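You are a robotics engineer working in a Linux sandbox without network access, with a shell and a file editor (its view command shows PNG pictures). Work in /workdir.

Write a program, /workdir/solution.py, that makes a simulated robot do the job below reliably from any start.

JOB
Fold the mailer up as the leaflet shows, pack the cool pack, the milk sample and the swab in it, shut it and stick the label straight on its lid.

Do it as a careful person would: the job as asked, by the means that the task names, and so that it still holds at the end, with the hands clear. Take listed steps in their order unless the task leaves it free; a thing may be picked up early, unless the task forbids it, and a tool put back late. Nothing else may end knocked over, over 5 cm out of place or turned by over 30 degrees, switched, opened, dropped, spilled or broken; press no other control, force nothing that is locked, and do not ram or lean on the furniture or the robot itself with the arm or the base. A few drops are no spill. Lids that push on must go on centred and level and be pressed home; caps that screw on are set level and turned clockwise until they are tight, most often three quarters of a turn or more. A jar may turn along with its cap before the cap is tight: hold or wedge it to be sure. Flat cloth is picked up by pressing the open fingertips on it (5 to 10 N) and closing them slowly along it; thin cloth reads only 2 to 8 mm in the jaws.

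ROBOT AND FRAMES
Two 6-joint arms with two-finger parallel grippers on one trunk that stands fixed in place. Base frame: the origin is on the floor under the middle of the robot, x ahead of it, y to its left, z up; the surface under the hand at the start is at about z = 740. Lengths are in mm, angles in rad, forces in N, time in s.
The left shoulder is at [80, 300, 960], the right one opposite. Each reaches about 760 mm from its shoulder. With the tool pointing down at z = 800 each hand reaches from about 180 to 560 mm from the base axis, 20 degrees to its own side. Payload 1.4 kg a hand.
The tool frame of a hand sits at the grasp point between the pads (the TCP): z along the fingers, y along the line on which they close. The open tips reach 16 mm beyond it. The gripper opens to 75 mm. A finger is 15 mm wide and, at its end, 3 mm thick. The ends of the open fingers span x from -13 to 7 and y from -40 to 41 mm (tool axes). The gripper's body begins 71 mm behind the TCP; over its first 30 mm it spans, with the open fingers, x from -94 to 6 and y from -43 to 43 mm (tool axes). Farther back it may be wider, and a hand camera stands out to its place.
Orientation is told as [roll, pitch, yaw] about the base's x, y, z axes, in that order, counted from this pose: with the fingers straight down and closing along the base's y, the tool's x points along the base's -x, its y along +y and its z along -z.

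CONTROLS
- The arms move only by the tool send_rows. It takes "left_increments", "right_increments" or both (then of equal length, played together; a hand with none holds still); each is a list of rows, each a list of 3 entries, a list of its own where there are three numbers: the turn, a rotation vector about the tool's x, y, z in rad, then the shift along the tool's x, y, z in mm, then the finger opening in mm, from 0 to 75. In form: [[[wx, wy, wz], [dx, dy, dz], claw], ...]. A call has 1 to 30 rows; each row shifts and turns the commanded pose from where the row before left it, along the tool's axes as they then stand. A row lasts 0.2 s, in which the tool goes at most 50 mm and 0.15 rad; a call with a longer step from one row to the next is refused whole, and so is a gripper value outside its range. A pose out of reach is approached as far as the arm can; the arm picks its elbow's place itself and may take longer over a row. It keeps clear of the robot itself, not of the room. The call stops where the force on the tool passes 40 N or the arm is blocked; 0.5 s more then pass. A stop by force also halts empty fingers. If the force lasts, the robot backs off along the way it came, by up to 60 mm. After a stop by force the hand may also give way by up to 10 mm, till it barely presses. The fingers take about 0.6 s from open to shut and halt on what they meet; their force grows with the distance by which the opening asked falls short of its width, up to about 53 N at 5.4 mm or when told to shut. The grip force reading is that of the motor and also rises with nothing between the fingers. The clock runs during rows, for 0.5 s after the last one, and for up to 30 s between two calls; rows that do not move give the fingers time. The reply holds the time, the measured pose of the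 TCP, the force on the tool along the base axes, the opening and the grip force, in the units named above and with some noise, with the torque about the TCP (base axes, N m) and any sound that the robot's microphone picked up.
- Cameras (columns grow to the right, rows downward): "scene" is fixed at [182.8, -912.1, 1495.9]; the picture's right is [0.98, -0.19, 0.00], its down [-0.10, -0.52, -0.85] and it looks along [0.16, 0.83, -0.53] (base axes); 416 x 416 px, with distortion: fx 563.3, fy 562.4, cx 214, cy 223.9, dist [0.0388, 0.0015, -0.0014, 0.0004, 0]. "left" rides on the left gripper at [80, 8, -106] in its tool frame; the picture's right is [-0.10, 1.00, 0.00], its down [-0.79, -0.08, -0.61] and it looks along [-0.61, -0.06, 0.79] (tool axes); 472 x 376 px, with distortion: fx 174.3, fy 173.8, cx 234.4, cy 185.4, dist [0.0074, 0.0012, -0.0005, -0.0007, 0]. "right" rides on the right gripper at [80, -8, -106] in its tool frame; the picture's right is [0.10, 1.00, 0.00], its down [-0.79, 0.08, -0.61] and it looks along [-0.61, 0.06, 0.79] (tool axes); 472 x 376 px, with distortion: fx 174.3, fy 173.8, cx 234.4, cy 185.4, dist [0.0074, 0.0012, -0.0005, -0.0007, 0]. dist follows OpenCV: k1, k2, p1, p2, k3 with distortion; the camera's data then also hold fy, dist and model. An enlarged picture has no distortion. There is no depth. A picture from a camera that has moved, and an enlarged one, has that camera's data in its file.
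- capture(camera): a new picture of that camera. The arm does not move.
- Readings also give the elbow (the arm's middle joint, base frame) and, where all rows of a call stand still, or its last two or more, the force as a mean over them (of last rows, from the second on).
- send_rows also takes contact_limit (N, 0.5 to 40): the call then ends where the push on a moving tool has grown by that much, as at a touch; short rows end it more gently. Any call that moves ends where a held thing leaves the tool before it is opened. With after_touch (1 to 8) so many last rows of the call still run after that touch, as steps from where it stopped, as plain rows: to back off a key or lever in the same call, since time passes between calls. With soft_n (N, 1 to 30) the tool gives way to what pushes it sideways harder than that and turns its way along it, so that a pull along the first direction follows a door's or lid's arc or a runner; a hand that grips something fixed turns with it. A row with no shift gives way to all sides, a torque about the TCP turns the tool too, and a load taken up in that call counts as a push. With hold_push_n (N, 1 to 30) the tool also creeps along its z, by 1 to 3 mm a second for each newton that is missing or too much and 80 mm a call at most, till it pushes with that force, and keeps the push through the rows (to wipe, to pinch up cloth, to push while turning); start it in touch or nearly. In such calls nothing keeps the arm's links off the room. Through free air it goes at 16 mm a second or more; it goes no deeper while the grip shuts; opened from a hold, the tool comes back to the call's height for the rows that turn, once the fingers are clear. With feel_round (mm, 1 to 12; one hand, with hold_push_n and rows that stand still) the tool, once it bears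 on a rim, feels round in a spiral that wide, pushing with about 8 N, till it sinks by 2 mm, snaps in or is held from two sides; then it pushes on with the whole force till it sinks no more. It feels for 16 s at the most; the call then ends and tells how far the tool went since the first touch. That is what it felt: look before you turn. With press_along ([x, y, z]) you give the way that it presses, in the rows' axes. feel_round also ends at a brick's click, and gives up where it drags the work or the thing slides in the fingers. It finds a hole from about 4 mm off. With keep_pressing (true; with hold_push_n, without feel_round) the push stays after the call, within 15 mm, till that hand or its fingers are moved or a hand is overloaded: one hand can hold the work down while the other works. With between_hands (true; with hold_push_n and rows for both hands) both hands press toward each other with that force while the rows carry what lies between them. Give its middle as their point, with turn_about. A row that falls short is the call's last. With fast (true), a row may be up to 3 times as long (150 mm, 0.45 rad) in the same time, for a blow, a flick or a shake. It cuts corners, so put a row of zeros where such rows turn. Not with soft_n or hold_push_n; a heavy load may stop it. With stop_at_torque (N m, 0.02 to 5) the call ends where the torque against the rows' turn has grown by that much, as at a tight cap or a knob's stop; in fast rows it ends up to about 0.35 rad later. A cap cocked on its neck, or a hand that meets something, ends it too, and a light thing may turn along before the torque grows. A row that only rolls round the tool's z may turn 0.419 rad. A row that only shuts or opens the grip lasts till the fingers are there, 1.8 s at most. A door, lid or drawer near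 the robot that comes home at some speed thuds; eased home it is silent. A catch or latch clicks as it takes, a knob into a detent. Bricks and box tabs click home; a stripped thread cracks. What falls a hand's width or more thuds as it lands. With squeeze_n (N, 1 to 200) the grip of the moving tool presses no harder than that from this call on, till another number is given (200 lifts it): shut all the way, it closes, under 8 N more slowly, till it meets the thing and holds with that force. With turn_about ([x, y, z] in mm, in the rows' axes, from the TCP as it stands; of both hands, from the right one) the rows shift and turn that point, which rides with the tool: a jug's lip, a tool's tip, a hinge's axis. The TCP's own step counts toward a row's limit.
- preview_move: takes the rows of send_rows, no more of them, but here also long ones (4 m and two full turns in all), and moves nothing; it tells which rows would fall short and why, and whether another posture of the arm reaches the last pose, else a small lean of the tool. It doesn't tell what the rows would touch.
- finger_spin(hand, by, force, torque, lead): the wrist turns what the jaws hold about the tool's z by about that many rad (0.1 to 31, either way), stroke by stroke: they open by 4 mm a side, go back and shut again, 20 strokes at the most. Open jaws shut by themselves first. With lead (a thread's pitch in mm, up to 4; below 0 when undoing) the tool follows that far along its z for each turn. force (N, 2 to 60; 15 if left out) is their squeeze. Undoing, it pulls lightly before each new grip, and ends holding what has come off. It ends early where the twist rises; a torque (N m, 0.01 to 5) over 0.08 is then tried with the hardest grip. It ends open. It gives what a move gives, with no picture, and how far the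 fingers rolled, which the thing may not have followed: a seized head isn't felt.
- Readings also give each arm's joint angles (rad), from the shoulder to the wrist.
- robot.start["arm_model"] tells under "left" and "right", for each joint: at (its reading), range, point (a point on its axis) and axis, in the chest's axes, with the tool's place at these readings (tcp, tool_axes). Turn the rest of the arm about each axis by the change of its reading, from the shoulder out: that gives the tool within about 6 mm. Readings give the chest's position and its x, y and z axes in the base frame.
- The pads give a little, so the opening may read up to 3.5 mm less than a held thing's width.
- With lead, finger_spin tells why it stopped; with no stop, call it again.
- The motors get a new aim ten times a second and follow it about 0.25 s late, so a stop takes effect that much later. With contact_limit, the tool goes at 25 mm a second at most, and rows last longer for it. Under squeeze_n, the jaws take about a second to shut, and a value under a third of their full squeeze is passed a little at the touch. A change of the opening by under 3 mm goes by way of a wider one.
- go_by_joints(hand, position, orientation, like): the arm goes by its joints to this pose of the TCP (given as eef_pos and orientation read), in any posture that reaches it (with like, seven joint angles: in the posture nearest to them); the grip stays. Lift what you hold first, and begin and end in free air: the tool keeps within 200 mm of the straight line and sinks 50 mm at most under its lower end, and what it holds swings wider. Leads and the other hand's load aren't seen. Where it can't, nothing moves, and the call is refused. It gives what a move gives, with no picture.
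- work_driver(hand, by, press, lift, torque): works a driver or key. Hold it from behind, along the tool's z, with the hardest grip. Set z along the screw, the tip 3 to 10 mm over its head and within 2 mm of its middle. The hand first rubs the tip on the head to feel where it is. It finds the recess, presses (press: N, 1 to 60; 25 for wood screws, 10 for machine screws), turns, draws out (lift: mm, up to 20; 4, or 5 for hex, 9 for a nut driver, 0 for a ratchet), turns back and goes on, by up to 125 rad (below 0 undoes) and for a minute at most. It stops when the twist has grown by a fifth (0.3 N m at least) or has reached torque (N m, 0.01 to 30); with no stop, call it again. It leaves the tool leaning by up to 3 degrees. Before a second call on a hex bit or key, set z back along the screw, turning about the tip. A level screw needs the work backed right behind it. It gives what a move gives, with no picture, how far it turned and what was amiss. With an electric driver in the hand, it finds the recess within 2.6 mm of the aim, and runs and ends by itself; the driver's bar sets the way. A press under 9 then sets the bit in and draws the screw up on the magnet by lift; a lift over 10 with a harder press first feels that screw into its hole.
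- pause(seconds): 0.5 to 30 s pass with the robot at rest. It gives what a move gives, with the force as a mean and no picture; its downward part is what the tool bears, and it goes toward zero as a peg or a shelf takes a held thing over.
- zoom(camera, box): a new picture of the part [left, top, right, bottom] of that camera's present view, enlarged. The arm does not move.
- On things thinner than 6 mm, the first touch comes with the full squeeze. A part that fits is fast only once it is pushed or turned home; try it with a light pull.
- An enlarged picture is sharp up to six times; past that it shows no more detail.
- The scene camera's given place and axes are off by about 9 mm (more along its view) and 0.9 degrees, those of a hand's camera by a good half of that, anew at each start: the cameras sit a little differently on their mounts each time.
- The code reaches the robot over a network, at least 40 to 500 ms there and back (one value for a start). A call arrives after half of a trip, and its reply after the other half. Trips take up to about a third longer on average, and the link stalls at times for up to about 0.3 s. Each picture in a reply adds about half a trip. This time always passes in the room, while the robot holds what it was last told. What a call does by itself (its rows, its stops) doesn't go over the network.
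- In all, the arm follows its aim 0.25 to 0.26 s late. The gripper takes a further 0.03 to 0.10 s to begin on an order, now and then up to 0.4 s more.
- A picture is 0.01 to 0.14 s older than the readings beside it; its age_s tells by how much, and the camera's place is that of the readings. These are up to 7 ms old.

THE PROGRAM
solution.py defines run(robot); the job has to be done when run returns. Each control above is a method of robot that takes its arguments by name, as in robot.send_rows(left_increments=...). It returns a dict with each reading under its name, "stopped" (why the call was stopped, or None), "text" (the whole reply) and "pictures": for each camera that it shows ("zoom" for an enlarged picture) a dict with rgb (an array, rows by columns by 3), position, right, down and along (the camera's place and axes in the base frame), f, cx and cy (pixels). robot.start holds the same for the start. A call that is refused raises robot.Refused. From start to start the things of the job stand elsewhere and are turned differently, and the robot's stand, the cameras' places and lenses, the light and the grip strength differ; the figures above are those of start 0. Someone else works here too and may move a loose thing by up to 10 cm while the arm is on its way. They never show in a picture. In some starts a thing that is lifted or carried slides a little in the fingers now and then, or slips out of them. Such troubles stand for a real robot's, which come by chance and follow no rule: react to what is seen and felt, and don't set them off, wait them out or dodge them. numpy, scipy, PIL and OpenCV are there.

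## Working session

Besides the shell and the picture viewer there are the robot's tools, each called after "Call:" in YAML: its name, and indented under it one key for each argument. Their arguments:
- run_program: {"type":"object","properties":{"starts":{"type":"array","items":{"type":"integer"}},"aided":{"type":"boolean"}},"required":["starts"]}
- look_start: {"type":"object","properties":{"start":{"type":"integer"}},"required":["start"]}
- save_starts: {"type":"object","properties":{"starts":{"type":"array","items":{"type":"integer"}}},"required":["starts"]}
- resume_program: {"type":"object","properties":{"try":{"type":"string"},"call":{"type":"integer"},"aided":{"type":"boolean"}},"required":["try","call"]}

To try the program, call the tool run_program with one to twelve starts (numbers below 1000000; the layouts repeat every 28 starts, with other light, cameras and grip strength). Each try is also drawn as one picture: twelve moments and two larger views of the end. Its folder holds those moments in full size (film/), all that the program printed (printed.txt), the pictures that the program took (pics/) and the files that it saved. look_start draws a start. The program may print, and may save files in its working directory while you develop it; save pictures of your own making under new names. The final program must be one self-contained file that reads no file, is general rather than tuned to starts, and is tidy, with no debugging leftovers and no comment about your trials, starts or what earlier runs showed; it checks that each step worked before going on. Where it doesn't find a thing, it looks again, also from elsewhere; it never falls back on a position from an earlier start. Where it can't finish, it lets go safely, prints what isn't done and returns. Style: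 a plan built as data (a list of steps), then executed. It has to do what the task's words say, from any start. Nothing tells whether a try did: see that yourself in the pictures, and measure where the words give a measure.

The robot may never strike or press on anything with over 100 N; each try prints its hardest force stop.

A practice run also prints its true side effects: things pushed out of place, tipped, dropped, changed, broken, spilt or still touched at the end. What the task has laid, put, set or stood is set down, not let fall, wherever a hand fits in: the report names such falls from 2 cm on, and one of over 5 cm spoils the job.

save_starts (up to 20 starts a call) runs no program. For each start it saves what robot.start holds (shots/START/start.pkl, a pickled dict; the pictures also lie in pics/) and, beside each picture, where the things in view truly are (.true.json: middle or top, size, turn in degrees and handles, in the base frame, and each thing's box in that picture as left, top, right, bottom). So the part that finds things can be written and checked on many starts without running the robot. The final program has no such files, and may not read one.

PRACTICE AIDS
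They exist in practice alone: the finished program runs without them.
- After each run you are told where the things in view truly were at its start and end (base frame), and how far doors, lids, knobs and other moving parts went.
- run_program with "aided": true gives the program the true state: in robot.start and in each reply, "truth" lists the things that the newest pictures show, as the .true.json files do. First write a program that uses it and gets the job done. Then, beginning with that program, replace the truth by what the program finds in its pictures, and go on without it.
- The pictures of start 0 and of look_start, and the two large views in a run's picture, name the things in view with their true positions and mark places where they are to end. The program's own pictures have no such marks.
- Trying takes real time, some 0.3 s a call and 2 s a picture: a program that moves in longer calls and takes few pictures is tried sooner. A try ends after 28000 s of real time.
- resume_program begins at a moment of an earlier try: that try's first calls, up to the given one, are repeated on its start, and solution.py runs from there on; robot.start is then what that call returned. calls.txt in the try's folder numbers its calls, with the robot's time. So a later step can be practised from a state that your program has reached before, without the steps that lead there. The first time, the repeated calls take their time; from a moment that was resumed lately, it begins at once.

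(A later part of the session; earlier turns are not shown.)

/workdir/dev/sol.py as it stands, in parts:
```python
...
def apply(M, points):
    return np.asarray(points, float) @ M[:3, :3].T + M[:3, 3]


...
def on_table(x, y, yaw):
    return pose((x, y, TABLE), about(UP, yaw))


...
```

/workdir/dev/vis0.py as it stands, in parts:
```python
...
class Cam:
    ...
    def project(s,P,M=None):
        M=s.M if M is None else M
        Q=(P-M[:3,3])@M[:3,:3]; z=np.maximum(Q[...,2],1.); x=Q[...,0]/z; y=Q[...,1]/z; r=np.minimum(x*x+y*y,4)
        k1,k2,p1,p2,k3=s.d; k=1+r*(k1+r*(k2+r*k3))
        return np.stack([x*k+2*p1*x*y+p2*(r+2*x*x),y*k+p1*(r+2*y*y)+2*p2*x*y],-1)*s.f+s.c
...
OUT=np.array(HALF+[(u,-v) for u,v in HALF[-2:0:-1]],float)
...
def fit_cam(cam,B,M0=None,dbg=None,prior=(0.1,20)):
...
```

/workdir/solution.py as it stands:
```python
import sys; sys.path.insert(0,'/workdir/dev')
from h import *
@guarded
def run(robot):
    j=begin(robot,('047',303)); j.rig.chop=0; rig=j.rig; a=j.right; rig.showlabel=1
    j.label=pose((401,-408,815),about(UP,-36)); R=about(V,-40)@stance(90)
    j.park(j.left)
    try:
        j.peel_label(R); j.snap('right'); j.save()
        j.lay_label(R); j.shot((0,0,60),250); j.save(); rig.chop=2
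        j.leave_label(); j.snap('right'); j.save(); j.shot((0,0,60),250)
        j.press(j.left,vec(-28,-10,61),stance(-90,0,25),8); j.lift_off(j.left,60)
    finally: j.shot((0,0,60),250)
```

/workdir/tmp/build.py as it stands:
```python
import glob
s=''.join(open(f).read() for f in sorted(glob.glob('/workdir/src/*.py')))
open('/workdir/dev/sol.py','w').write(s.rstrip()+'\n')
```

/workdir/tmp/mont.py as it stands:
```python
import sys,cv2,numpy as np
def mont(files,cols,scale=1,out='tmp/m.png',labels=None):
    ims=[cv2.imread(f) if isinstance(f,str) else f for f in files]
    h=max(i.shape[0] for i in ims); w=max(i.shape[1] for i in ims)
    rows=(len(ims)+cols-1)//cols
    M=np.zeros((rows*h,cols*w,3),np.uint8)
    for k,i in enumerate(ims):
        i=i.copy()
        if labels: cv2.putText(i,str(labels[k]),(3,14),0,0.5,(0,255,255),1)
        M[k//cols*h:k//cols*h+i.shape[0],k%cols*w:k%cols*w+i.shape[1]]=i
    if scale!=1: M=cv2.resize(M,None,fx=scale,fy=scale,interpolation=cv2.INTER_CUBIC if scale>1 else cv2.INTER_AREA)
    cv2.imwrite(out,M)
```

View /workdir/tmp/m1.png

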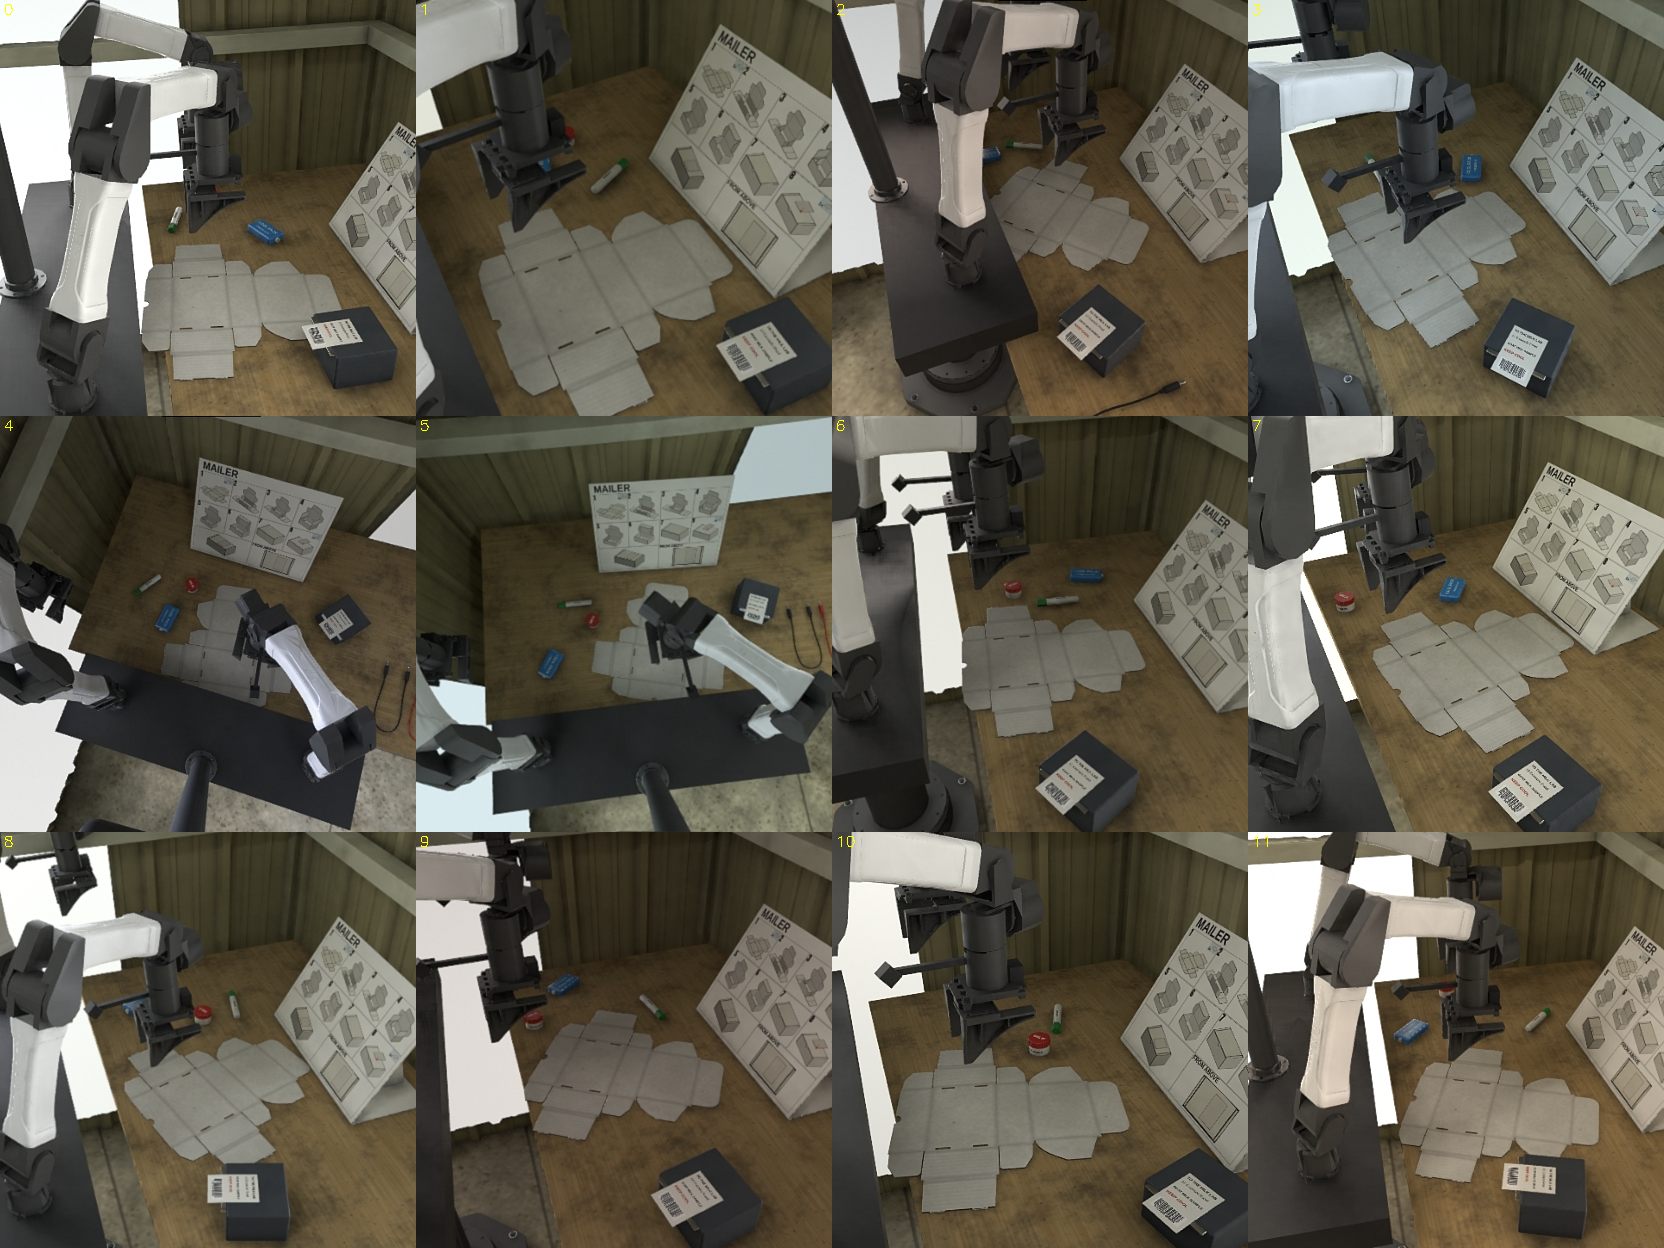

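View /workdir/tmp/m2.png

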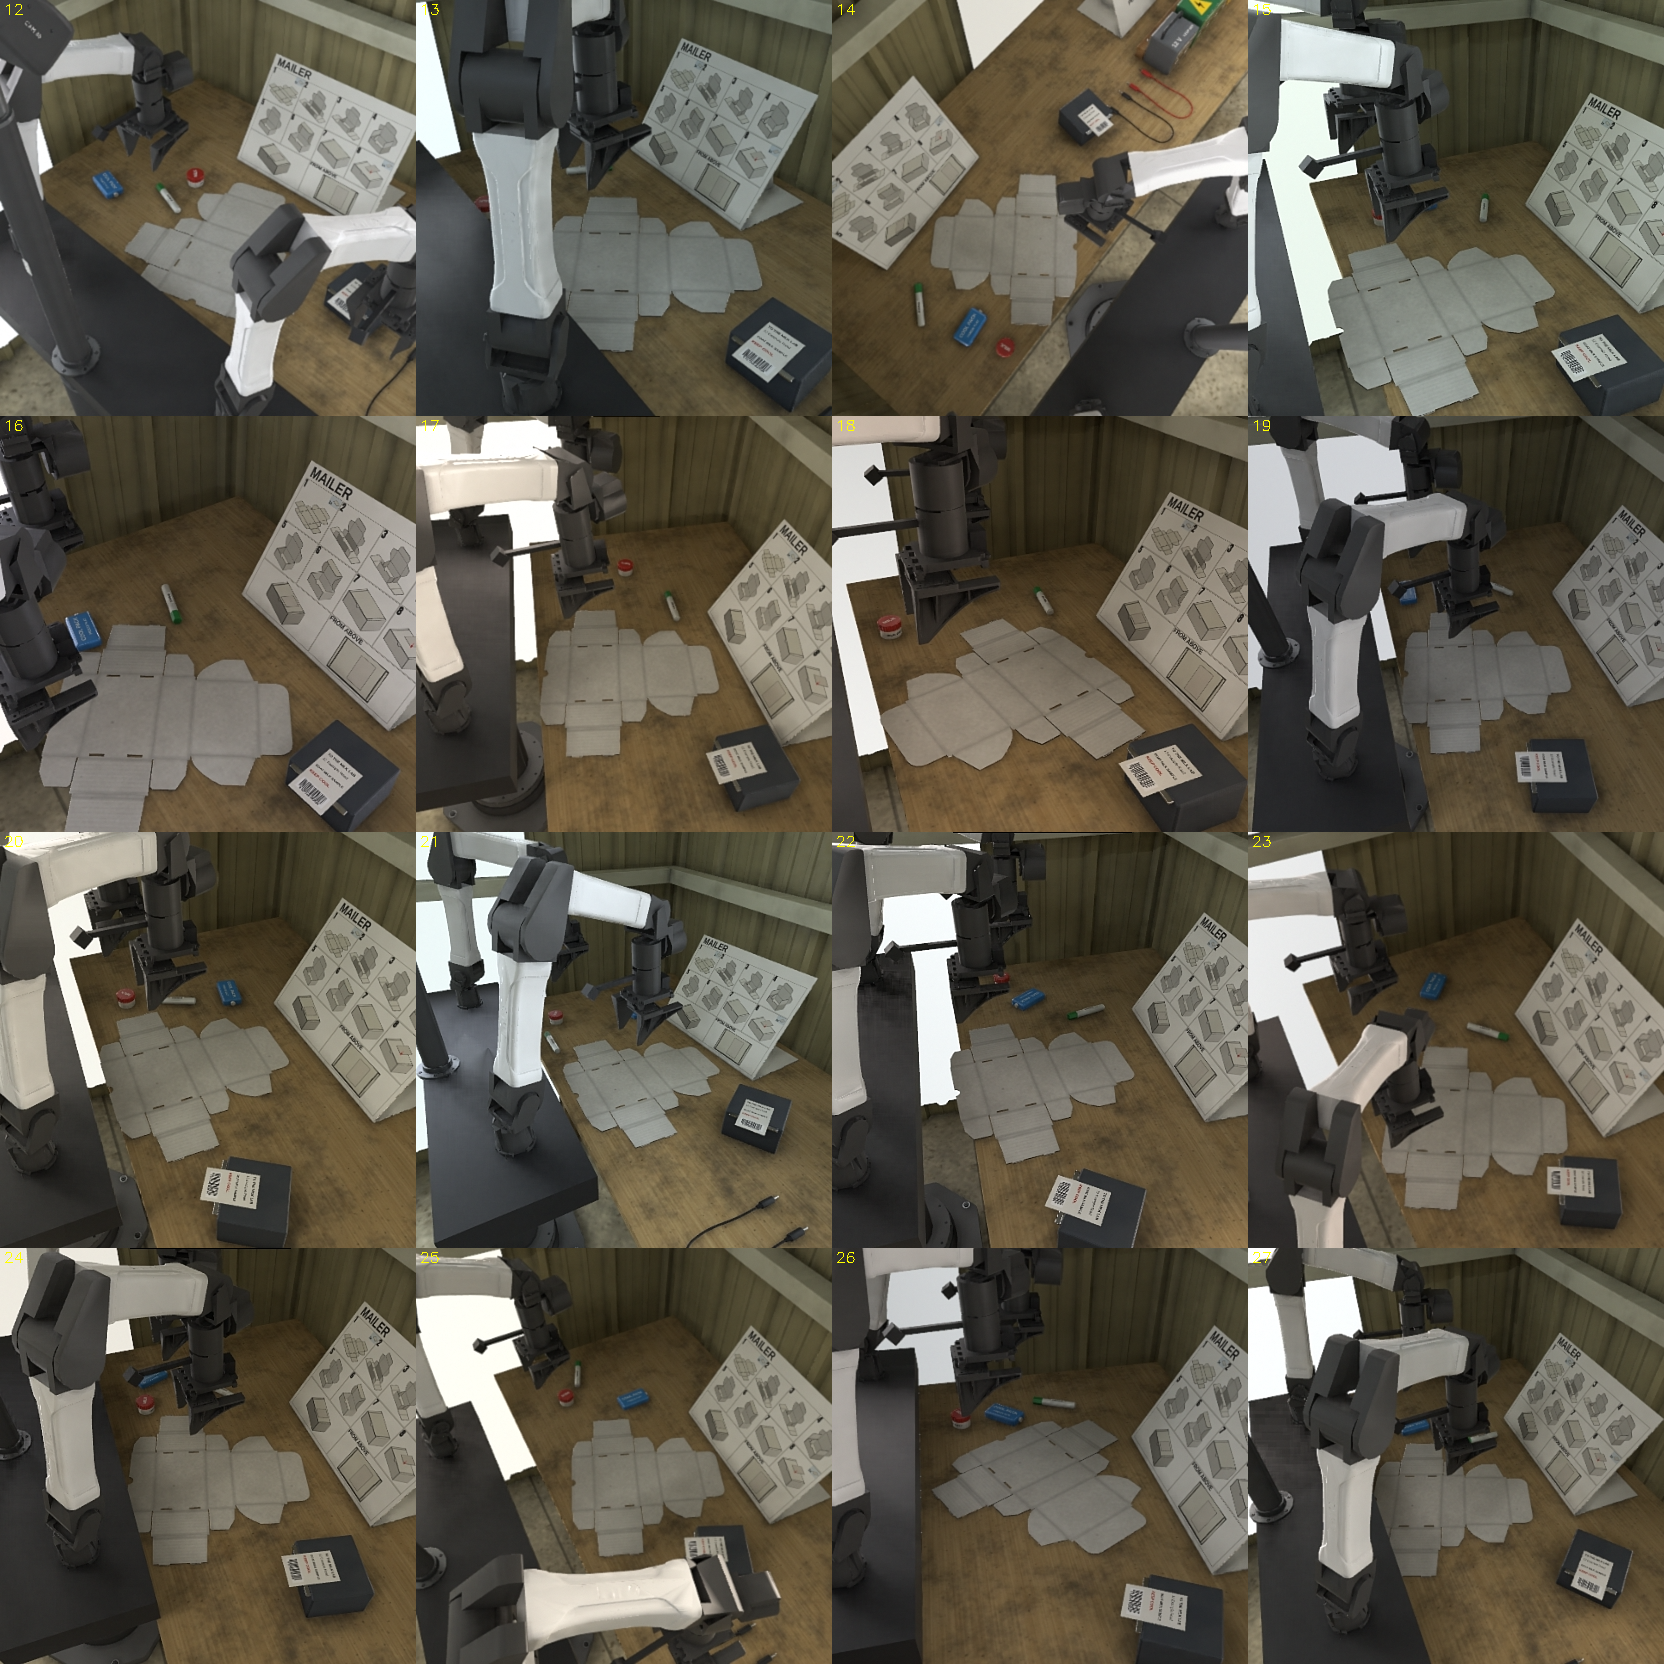

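```bash
cd /workdir; python tmp/build.py; cat > tmp/top.py <<'E'
import pickle,cv2,sys,numpy as np
sys.path.insert(0,'tmp'); sys.path.insert(0,'dev')
from mont import *
from vis0 import Cam,OUT
import sol
L=pickle.load(open('tmp/layouts.pkl','rb'))
xs=np.arange(900,50,-3.);ys=np.arange(600,-600,-3.)
X,Y=np.meshgrid(xs,ys,indexing='ij'); P=np.stack([X,Y,0*X+740],-1)
px=lambda p:np.round(np.c_[(600-p[:,1])/3,(900-p[:,0])/3]).astype('i4')
ims=[]
for s in range(28):
    st=pickle.load(open(f'shots/{s}/start.pkl','rb')); out=np.zeros(X.shape+(3,),'u1'); done=np.zeros(X.shape,bool)
    for c in('left','right','scene'):
        cam=Cam(st['pictures'][c]); q=cam.project(P).astype('f4'); im=cv2.remap(cam.rgb,q[...,0],q[...,1],1).astype('f4')
        wood=((im[...,0]-im[...,2])/(im[...,0]+im[...,2]+10)>.15)
        take=(im.sum(2)>0)&(~done)&(wood|(c=='scene')|(out.sum(2)==0)); out[take]=im[take]; done|=wood
    out=np.clip(out[:,:,::-1]*1.4,0,255).astype('u1').copy()
    l=L[s]; M=sol.on_table(*l['mailer']['centre'][:2],l['mailer']['yaw']+90)
    cv2.polylines(out,[px(sol.apply(M,np.c_[OUT,0*OUT[:,0]]))],True,(255,255,0),1)
    cv2.polylines(out,[px(sol.apply(sol.on_table(367,5,0),np.c_[OUT,0*OUT[:,0]]))],True,(0,0,255),1)
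    F=sol.on_table(*l['label']['centre'][:2],l['label']['yaw']+90)
    cv2.polylines(out,[px(sol.apply(F,[(-25,-60,0),(100,-60,0),(100,60,0),(-25,60,0)]))],True,(0,255,0),1)
    ims.append(out)
mont(ims[:16],4,1,'tmp/m1.png',list(range(16))); mont(ims[16:],4,1,'tmp/m2.png',list(range(16,28)))
E
python tmp/top.py
```

```text
(no output)
```

View /workdir/tmp/m1.png

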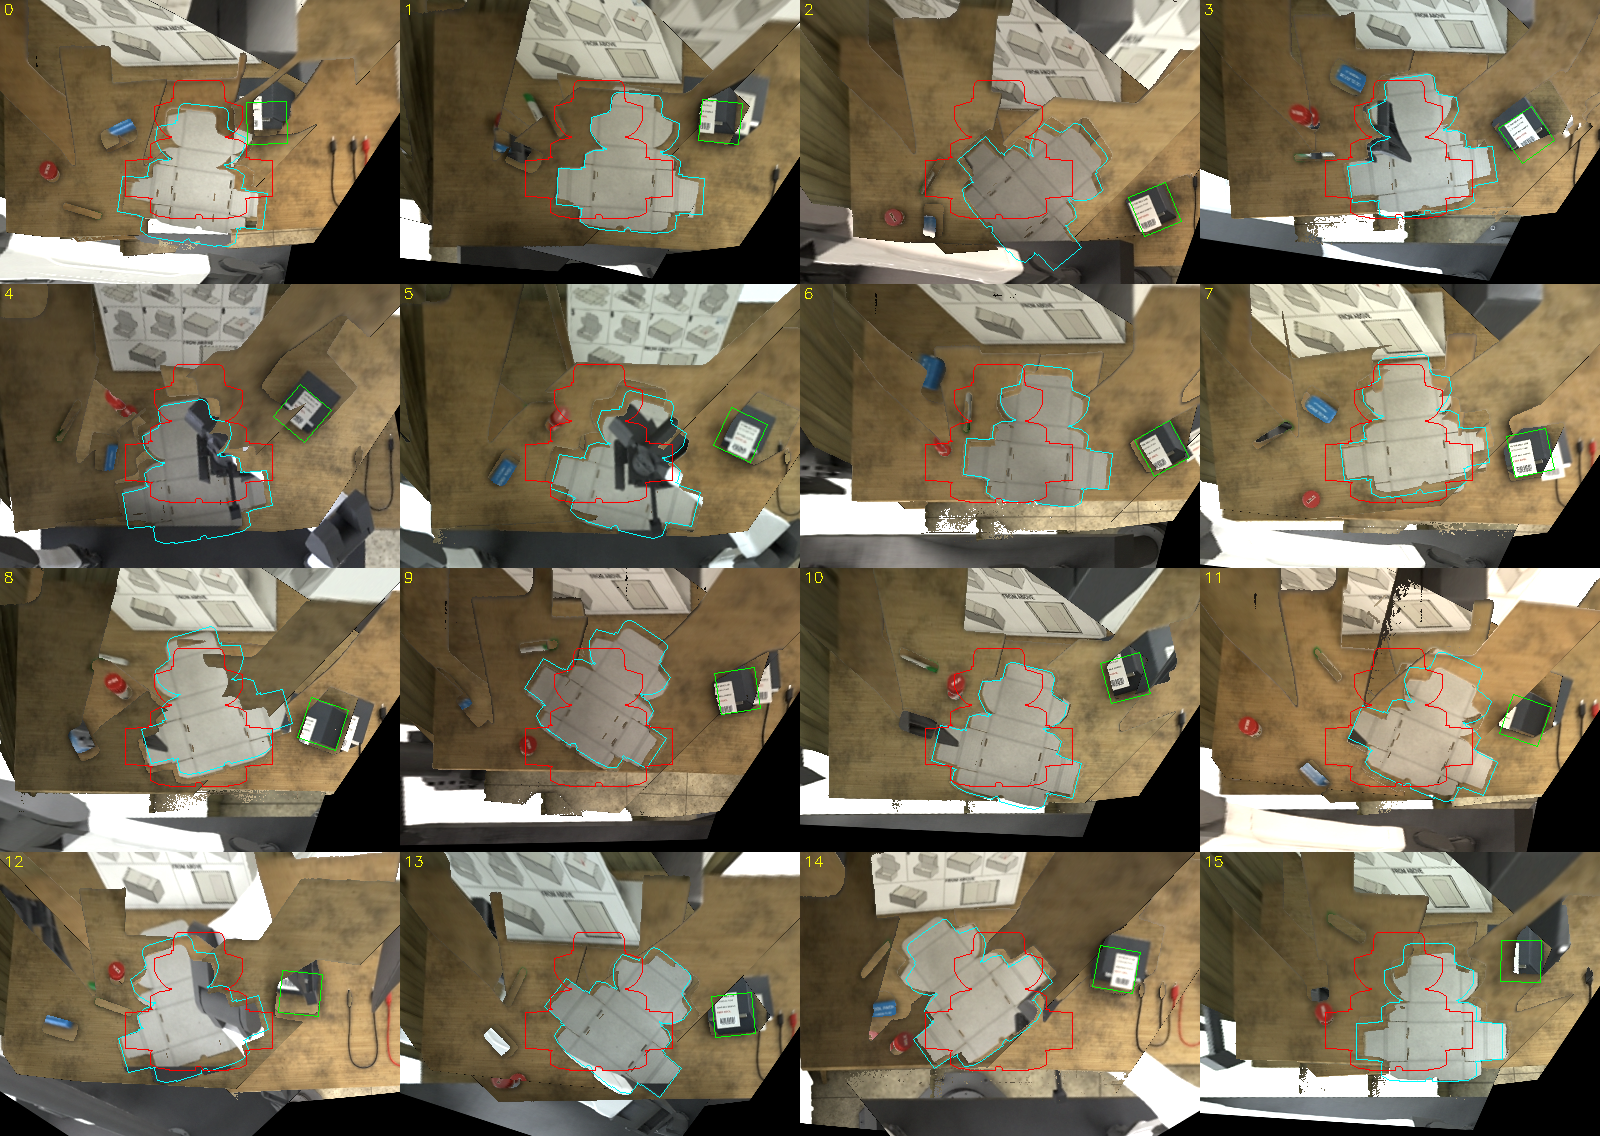

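View /workdir/tmp/m2.png

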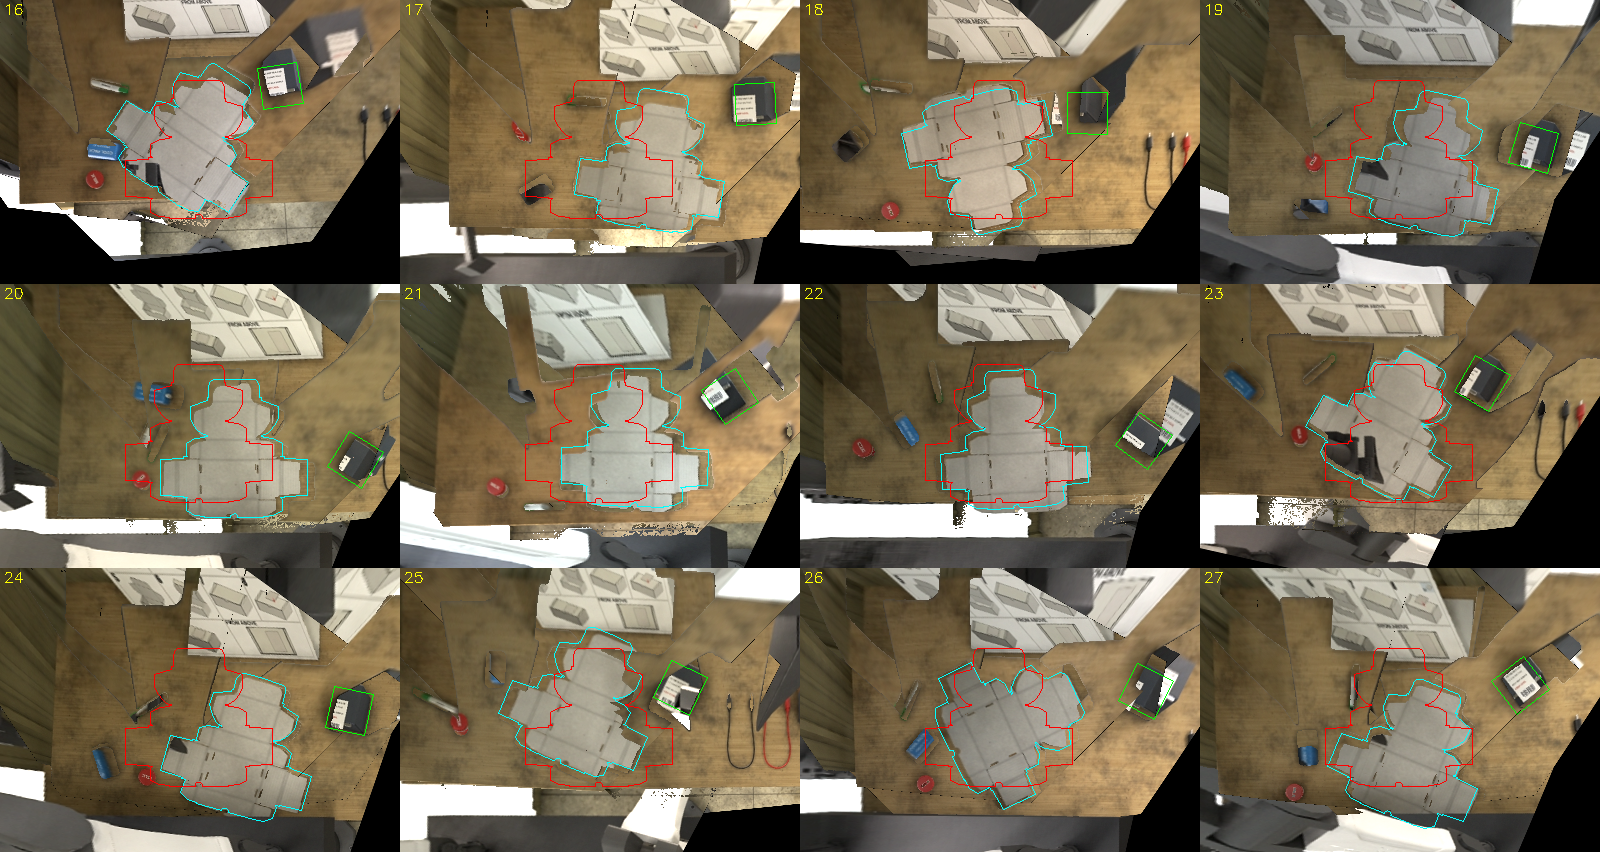

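```bash
cd /workdir; cat > tmp/top.py <<'E'
import pickle,cv2,sys,numpy as np
sys.path.insert(0,'tmp'); sys.path.insert(0,'dev')
from mont import *
from vis0 import *
import sol
L=pickle.load(open('tmp/layouts.pkl','rb'))
xs=np.arange(900,50,-3.);ys=np.arange(600,-600,-3.)
X,Y=np.meshgrid(xs,ys,indexing='ij'); P=np.stack([X,Y,0*X+740],-1)
px=lambda p:np.round(np.c_[(600-p[:,1])/3,(900-p[:,0])/3]).astype('i4')
ims=[]
for s in range(28):
    st=pickle.load(open(f'shots/{s}/start.pkl','rb'))
    l=L[s]; M=sol.on_table(*l['mailer']['centre'][:2],l['mailer']['yaw']+90)
    cam=Cam(st['pictures']['scene']); f=fit_cam(cam,M,M0=cam.M,prior=(.015,9))
    C=f[0] if f else cam.M
    q=cam.project(P,C).astype('f4'); out=cv2.remap(cam.rgb,q[...,0],q[...,1],1).astype('f4')
    out=np.clip(out[:,:,::-1]*1.4,0,255).astype('u1').copy()
    cv2.polylines(out,[px(sol.apply(M,np.c_[OUT,0*OUT[:,0]]))],True,(255,255,0),1)
    for x in (200,250,300,600,650,700,750):
        r=int((900-x)/3); out[r,::4]=(0,0,255); cv2.putText(out,str(x),(372,r),0,.35,(0,255,255))
    ims.append(out)
mont(ims[:16],4,1,'tmp/m1.png',list(range(16))); mont(ims[16:],4,1,'tmp/m2.png',list(range(16,28)))
E
python tmp/top.py
```

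```text
(no output)
```

View /workdir/tmp/m1.png

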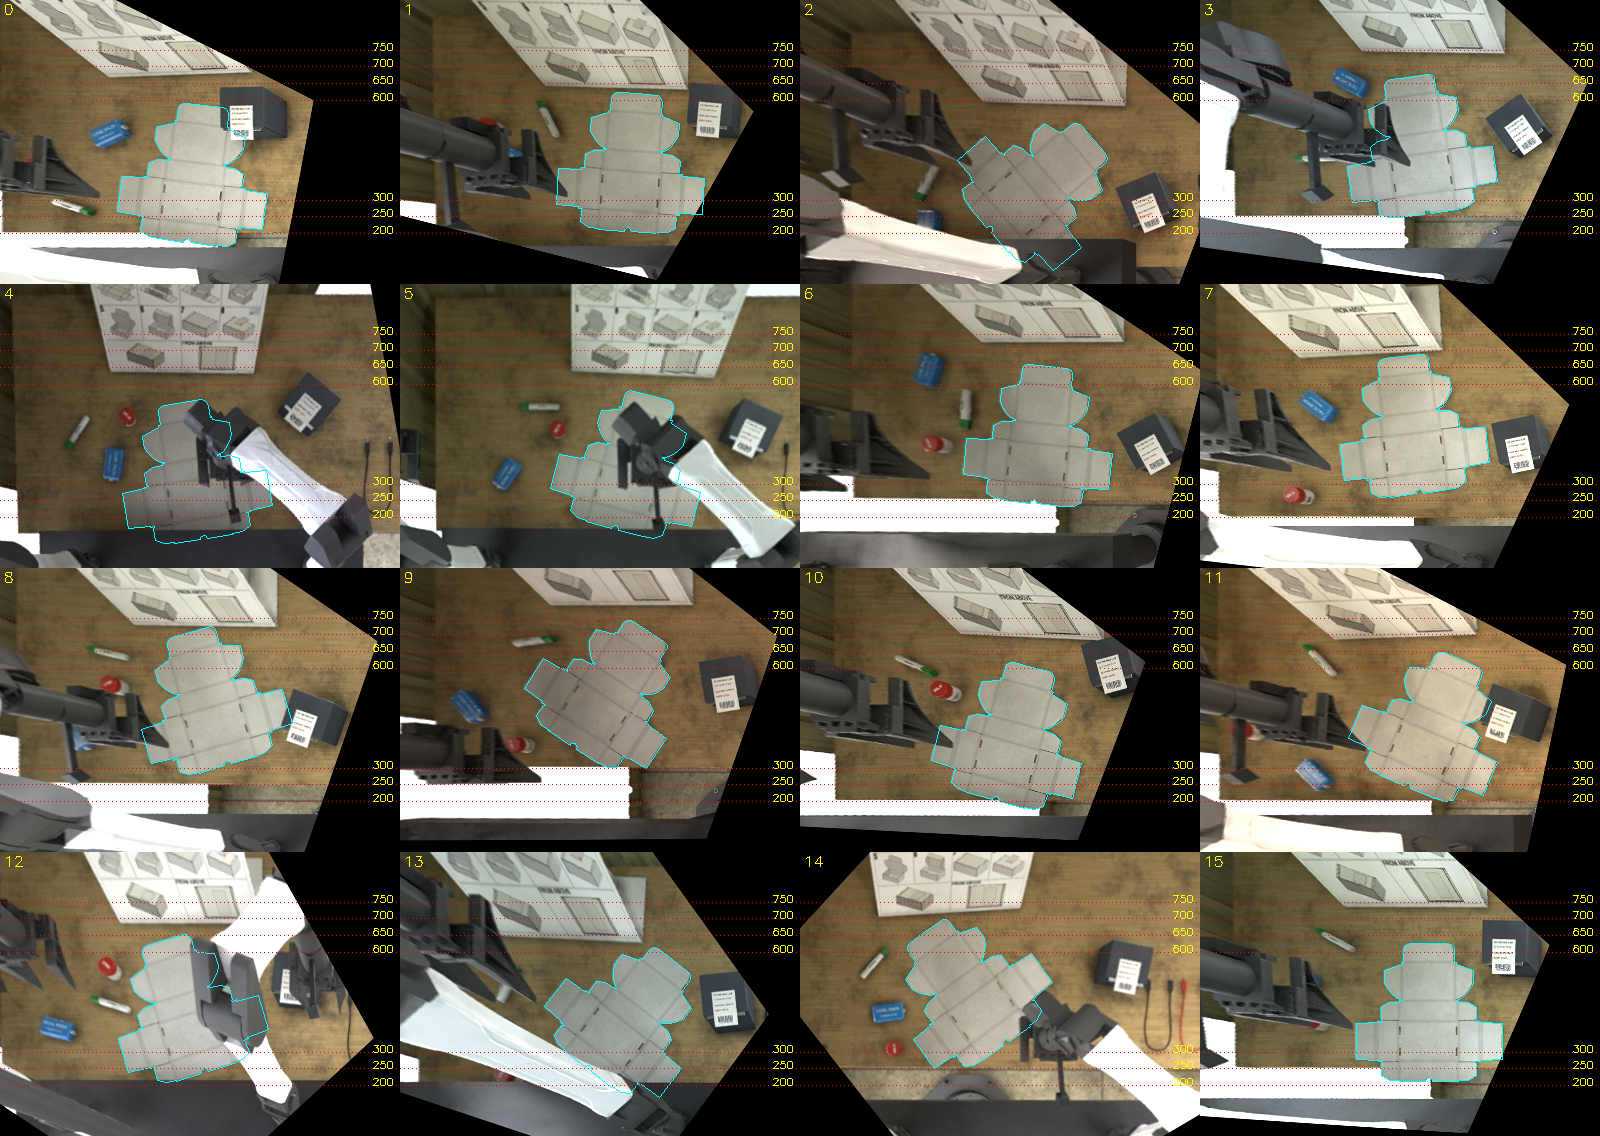

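View /workdir/tmp/m2.png

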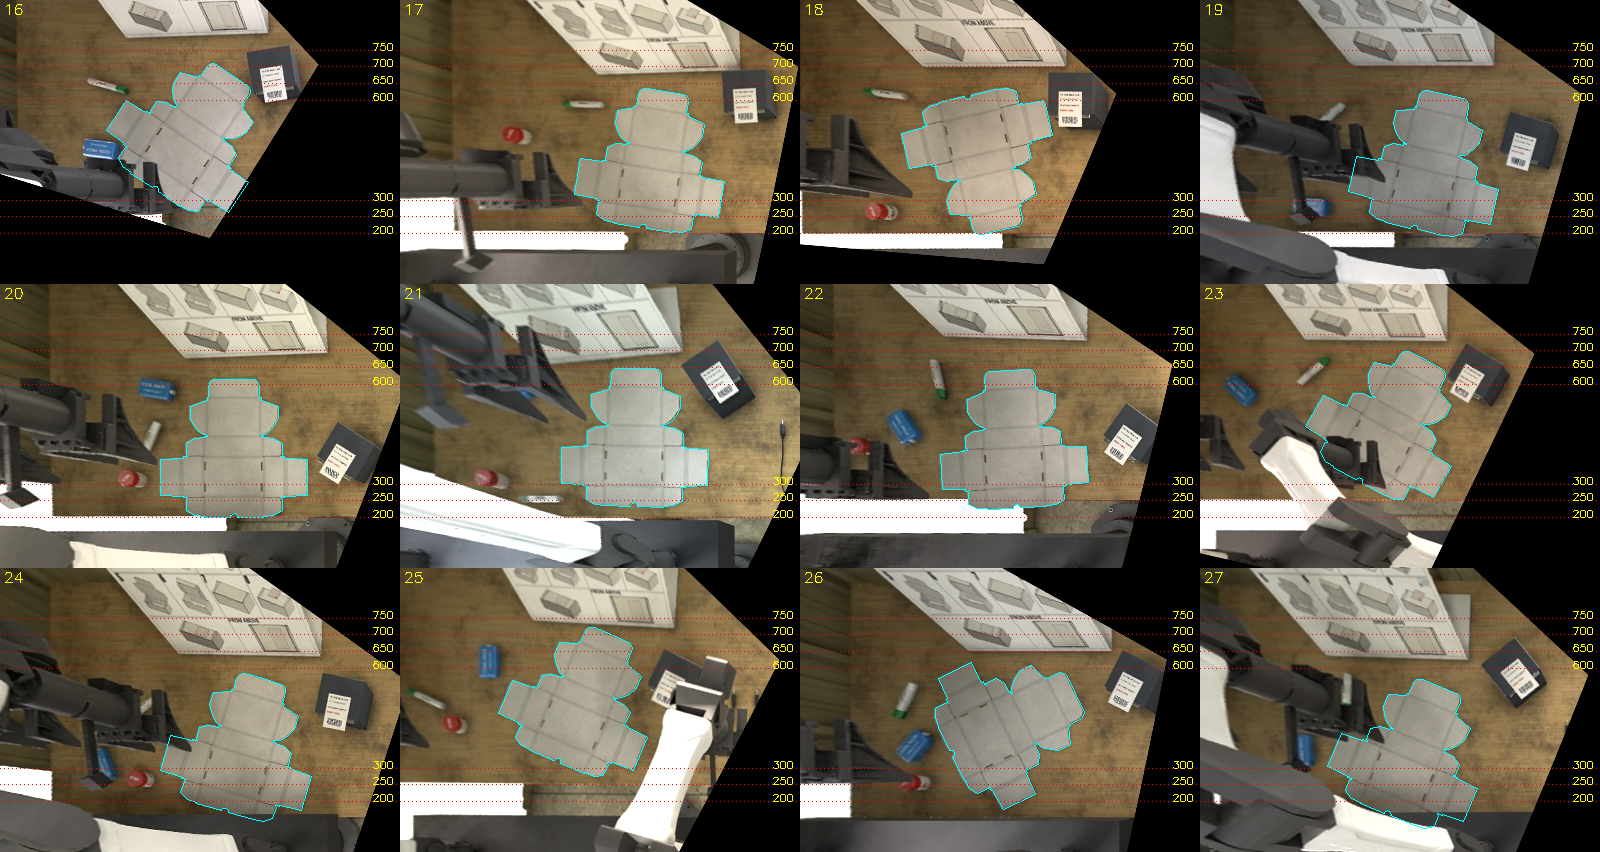

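```bash
cd /workdir; ls runs/023* runs/051*; head -c 2500 runs/023*/log.txt; head -c 1500 runs/023*/printed.txt; cat runs/023*/solution.py 2>/dev/null | head -40; ls runs/007* runs/008* | head -60; cat dev/x0.py | head -100
```

```text
runs/023_start22:
calls.txt
film.png
out.pkl
printed.txt
solution.py

runs/051_start22:
calls.txt
film
film.png
log.txt
pics
printed.txt
solution.py
state310.pkl
state314.pkl
state322.pkl
import sys; sys.path.insert(0,'/workdir/dev')
from sol import *
import pickle,re
def run(robot):
    g=Rig(robot); L,R=g.left,g.right; rng=np.random.default_rng(1); out=[]
    for a in (L,R): a.faults=0*a.faults; g.take_stock(a)
    g.move({R:[At(vec(330,-250,960),stance(0),0)]})
    for yaw,lu,lv,w in((-50,0,20,0),(0,-25,0,75),(-90,0,0,0),(20,0,25,0),(-30,-20,-15,0)):
        g.move({L:[At(vec(370,30,830),stance(yaw,lu,lv),w)]}); g.wait(.5)
        if yaw in(-50,-90): g.call('zoom',camera='scene',box=[100,90,330,320])
        for i in range(110):
            O=stance(rng.uniform(-40,110),rng.uniform(-30,20),rng.uniform(-30,10)); d=unit(vec(rng.normal(),-abs(rng.normal()),rng.normal()*.2))
            c=vec(370,30,830)+rng.normal(0,30,3); S=pose(c+d*230,O); G=pose(c,O)
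            try:
                for t in np.linspace(0,1,8): R.joints(blend(S,G,t)@inverse(TCP_TO_TIP),.05)
            except Trouble: continue
            W=[R.sent,pose(vec(330,-220,830),O),S@inverse(TCP_TO_TIP),G@inverse(TCP_TO_TIP)]
            rows=[[rotvec_of((inverse(A)@B)[:3,:3]).tolist(),(inverse(A)@B)[:3,3].tolist(),0] for A,B in zip(W,W[1:])]
            r=robot.preview_move(right_increments=rows)
            out.append((g.read(L),L.sent,w,W,r['text']))
    pickle.dump(out,open('out.pkl','wb'))
runs/007_start10:
calls.txt
film.png
log.pkl
printed.txt
solution.py

runs/007_start12:
calls.txt
film.png
log.pkl
printed.txt
solution.py

runs/007_start19:
calls.txt
film.png
log.pkl
printed.txt
solution.py

runs/007_start22:
calls.txt
film.png
log.pkl
printed.txt
solution.py

runs/008_start10:
calls.txt
film.png
log.pkl
printed.txt
solution.py

runs/008_start12:
calls.txt
film.png
log.pkl
printed.txt
solution.py

runs/008_start19:
calls.txt
film.png
log.pkl
printed.txt
solution.py

runs/008_start22:
calls.txt
film.png
log.pkl
printed.txt
solution.py
from cal0 import *
import pickle,os,re
np.set_printoptions(precision=1,suppress=True,linewidth=200)
def unit(v): v=np.array(v,float); return v/np.linalg.norm(v)
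def ori(yaw,lu=0,lv=0):
    """yaw in deg; body leans toward +u by lu deg and +v by lv deg"""
    up=unit([np.tan(np.radians(lu)),np.tan(np.radians(lv)),1]); ax=np.cross([0,0,1],up); s=np.linalg.norm(ax)
    return (rv(ax/s*np.arcsin(s)) if s>1e-9 else np.eye(3))@rpy(0,0,np.radians(yaw))
SHORT=lambda n:''.join(w[0] for w in n.split()[1:]) if n!='mailer lid' else 'lid'
KQ=np.array([300,300,300,13,13,11.]); SQ=np.array([3,4,5,6,5,6.])
class X:
    def __init__(s,robot,start,state=None):
        s.robot=robot; s.r=robot.start; s.f=open('log.txt','w'); s.n=0; s.hist={}; s.rec=[]
        C=pickle.load(open('/workdir/dev/calib.pkl','rb')); s.cal={h:C[start,h] for h in SIDE}
        if state:
            d=pickle.load(open(state[0]+'/hist.pkl','rb')); s.cmd,s.g,s.B,s.aim,s.F=d[state[1]]; s.n=state[1]
        else:
            s.cmd={h:pose(s.r,h) for h in SIDE}; s.g={h:75 for h in SIDE}; s.B=truth_pose(s.r['truth']); s.aim={h:s.true(h,s.cmd[h]) for h in SIDE}; s.F={h:np.zeros(3) for h in SIDE}
        s.tr=robot.start['truth']
    def log(s,*a): print(re.sub(r'\[ ','[',re.sub(' +',' ',' '.join(map(str,a)))),file=s.f,flush=True)
    def call(s,name,**k):
        r=getattr(s.robot,name)(**k); s.n+=1; s.tr=r.get('truth',s.tr)
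        if 'time' in r: s.r=r
        return r
    def keep(s):
        s.hist[s.n]=({h:m.copy() for h,m in s.cmd.items()},dict(s.g),s.B.copy(),dict(s.aim),dict(s.F)); pickle.dump(s.hist,open('hist.pkl','wb'))
    def true(s,h,M): return true_tool(h,ik(h,M)[0],s.cal[h][0])
    def toread(s,h,M):
        A=M.copy()
        for i in range(3):
            q,m=ik(h,A)
            if q is None or m<0: raise Exception(f'unreachable {h} {M[:3,3]} {q} {m}')
            A=M@np.linalg.inv(s.true(h,A))@A
        return A
    def tip(s,h,cmd=False): return np.linalg.inv(s.B)@(s.aim[h] if cmd else s.true(h,pose(s.r,h)))@T(np.eye(3),[0,0,16])
    def loaded(s,h,M,F):
        if not np.any(F): return M
        q=ik(h,M)[0]; M,P,A=chain(h,q); p=M[:3,3]+16*M[:3,2]
        return chain(h,q+np.array([A[j]@np.cross((p-P[j])/1000,F) for j in range(6)])/KQ)[0]
    def force(s,h):
        q=ik(h,pose(s.r,h))[0]; M,P,A=chain(h,q); p=M[:3,3]+16*M[:3,2]; J=np.array([np.cross(A[j],(p-P[j])/1000) for j in range(6)])
        return s.B[:3,:3].T@np.linalg.lstsq(J/KQ[:,None]/SQ[:,None],(ik(h,s.cmd[h])[0]-q)/SQ,rcond=None)[0]
    def angles(s):
        m=[t for t in s.tr if t['name']=='mailer']
        o=' '.join(f"{SHORT(t['name'])}={t['now']:.0f}" for t in s.tr if 'now' in t and abs(t['now'])>.5)
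        if m: o=f"M{(np.linalg.inv(s.B)@np.r_[m[0]['centre'],1])[:3].round().astype(int)} y{(m[0]['yaw']+90-np.degrees(np.arctan2(s.B[1,0],s.B[0,0]))):.0f} t{m[0]['tilt']} "+o
        return o
    def move(s,tag='',v=40,w=.14,still=0,opt={},**W):
        """W: hand -> list of (p, R or None, grip or None), tip frame in mailer frame"""
        R={h:[] for h in W}; N=max(len(x) for x in W.values()); cur={h:s.tip(h,True) for h in W}
        for i in range(N):
            seg={}; n=1
            for h,L in W.items():
                p,O,g,F=(tuple(L[min(i,len(L)-1)])+(None,None,None))[:4]
                A=cur[h]; Bq=T(A[:3,:3] if O is None else O,A[:3,3] if p is None else p); a=logR(A[:3,:3].T@Bq[:3,:3]); seg[h]=(A,Bq,a,s.g[h],s.g[h] if g is None else g,s.F[h],s.F[h] if F is None else s.B[:3,:3]@F)
                n=max(n,int(np.ceil(max(np.linalg.norm(Bq[:3,3]-A[:3,3])/v,np.linalg.norm(a)/min(w,.11),np.linalg.norm(seg[h][6]-seg[h][5])/3)-1e-6)))
            for h,(A,Bq,a,g0,g1,F0,F1) in seg.items():
                for k in range(1,n+1):
                    t=k/n; s.aim[h]=s.B@T(A[:3,:3]@rv(a*t),A[:3,3]*(1-t)+Bq[:3,3]*t)@T(np.eye(3),[0,0,-16]); M=s.loaded(h,s.toread(h,s.aim[h]),F0+(F1-F0)*t)
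                    R[h]+=rows(s.cmd[h],M,g0+(g1-g0)*t,n=1); s.cmd[h]=M
                cur[h]=Bq; s.g[h]=g1; s.F[h]=F1
        for h in R: R[h]+=[[[0,0,0],[0,0,0],s.g[h]]]*still
        n=len(R[h])
        for i in range(0,n,30):
            r=s.call('send_rows',**{h+'_increments':R[h][i:i+30] for h in R},**opt)
            extra=[l for l in r['text'].split('\n') if not l.startswith(('left_','right_','time','chest','stops so far','left joints','right joints'))]
            if extra: s.log('   !!',extra)
            if 'out of reach' in r['text']: raise Exception('short '+tag)
            if r['stopped']:
                for h in R: s.cmd[h]=pose(r,h); s.aim[h]=s.true(h,s.cmd[h]); s.F[h]=np.zeros(3)
                break
        s.keep(); s.rec.append((tag,{h:m.copy() for h,m in s.cmd.items()},{k:v for k,v in r.items() if k not in('pictures','text')})); pickle.dump(s.rec,open('rec.pkl','wb'))
        s.log(s.n,tag,*[f"{h[0]}{s.tip(h)[:3,3]} e{(s.tip(h)-s.tip(h,True))[:3,3]} F{np.round(-s.B[:3,:3].T@r[h+'_ft_force']).astype(int)}{np.round(s.force(h)).astype(int)} g{r[h+'_gripper_width']}" for h in W],'|',s.angles())
        return r
    def pic(s,c,box=None):
        r=s.call('capture',camera=c) if box is None else s.call('zoom',camera=c,box=box); s.keep()
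        s.log(s.n,'pic',c,s.angles()); return list(r['pictures'].values())[0]
    def scene(s,P=(0,0,40),w=380):
        sc=pickle.load(open(f"/workdir/shots/{s.start}/start.pkl",'rb'))['pictures']['scene']; c=Cam(sc); Q=(s.B@np.r_[P,1])[:3]; u,v=c.project(Q); k=w/2*sc['f']/((Q-sc['position'])@sc['along'])
        u=np.clip(u,k,415-k); v=np.clip(v,k,415-k)
        return s.pic('scene',[int(u-k),int(v-k),int(u+k),int(v+k)])
def begin(robot,start,state=None):
    x=X(robot,start,state); x.start=start; return x
def which(robot):
    c=np.array([t for t in robot.start['truth'] if t['name']=='mailer'][0]['centre'][:2])
    K={10:(320,-18),12:(355,21),19:(331,-69),22:(349,-43)}
    return min(K,key=lambda k:np.linalg.norm(c-K[k]))
def sind(a): return np.sin(np.radians(a))
def cosd(a): return np.cos(np.radians(a))

def rebase(x):
    x.B=truth_pose(x.tr)head: cannot open 'runs/023*/log.txt' for reading: No such file or directory
```

```bash
cd /workdir; ls src/../ -la; find / -maxdepth 2 -newer /workdir/start0 -type d -not -path '/proc*' -not -path '/sys*' 2>/dev/null | head; for d in runs/0{07,08,33,35,40,43}*; do echo $d $(stat -c %y $d/calls.txt) $(tail -1 $d/calls.txt); done; python -c "
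import pickle
st=pickle.load(open('shots/22/start.pkl','rb')); print(st['text'])"
```

```text
total 40
drwxr-xr-x  9 agent agent 4096 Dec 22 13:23 .
drwxr-xr-x 22 root  root  4096 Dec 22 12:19 ..
drwxr-xr-x  3 agent agent 4096 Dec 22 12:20 dev
drwxr-xr-x  2 agent agent 4096 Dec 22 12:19 pics
drwxr-xr-x 69 agent agent 4096 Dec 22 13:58 runs
drwxr-xr-x 30 agent agent 4096 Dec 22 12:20 shots
-rw-r--r--  1 agent agent  580 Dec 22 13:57 solution.py
drwxr-xr-x  2 agent agent 4096 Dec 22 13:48 src
drwxr-xr-x  3 agent agent 4096 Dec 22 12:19 start0
drwxr-xr-x  2 agent agent 4096 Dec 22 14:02 tmp
/root
/tmp
/tmp/bash_jobs.1000
/tmp/bash_tool_f3924d07-c802-4f3d-b9ff-c0740659f393
/var/tmp
/workdir
/workdir/src
/workdir/shots
/workdir/dev
/workdir/tmp
runs/007_start10 1970-01-01 00:00:00.000000000 +0000 90 157.4 s capture
runs/007_start12 1970-01-01 00:00:00.000000000 +0000 90 149.2 s capture
runs/007_start19 1970-01-01 00:00:00.000000000 +0000 90 129.3 s capture
runs/007_start22 1970-01-01 00:00:00.000000000 +0000 90 128.7 s capture
runs/008_start10 1970-01-01 00:00:00.000000000 +0000 34 50.9 s send_rows
runs/008_start12 1970-01-01 00:00:00.000000000 +0000 6 10.7 s zoom
runs/008_start19 1970-01-01 00:00:00.000000000 +0000 6 11.8 s zoom
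runs/008_start22 1970-01-01 00:00:00.000000000 +0000 6 12.3 s zoom
runs/033_start22 1970-01-01 00:00:00.000000000 +0000 100 205.1 s zoom
runs/035_start22 1970-01-01 00:00:00.000000000 +0000 174 368.1 s zoom
runs/040_start22 1970-01-01 00:00:00.000000000 +0000 209 444.1 s zoom
runs/043_start22 1970-01-01 00:00:00.000000000 +0000 271 603.6 s zoom
time: 0.0
left_eef_pos: [369.3, 232.1, 955.8]
left_orientation: [-0.005, 0.0, -0.002]
left_ft_force: [-0.6, 0.3, 0.7]
left_moment: [-0.02, 0.02, -0.01]
left_gripper_width: 75.0
left_grasp_force: 0.1
left_joint angles: [0.188, 0.339, 0.0, 1.525, 1.278, 1.566, 0.187]
left_elbow: [162.8, 279.5, 1209.5]
right_eef_pos: [266.8, -59.4, 979.0]
right_orientation: [-0.002, -0.002, 0.002]
right_ft_force: [-1.2, -0.1, -0.4]
right_moment: [-0.02, 0.02, -0.03]
right_gripper_width: 75.1
right_grasp_force: 0.1
right_joint angles: [0.766, 0.29, 0.0, 1.496, 1.356, 1.573, 0.763]
right_elbow: [127.3, -232.2, 1212.6]
chest position: [-0.1, 0.1, 960.0]
chest axes: [[1.0, 0.0, 0.0], [0.0, 1.0, 0.0], [0.0, 0.0, 1.0]]
```

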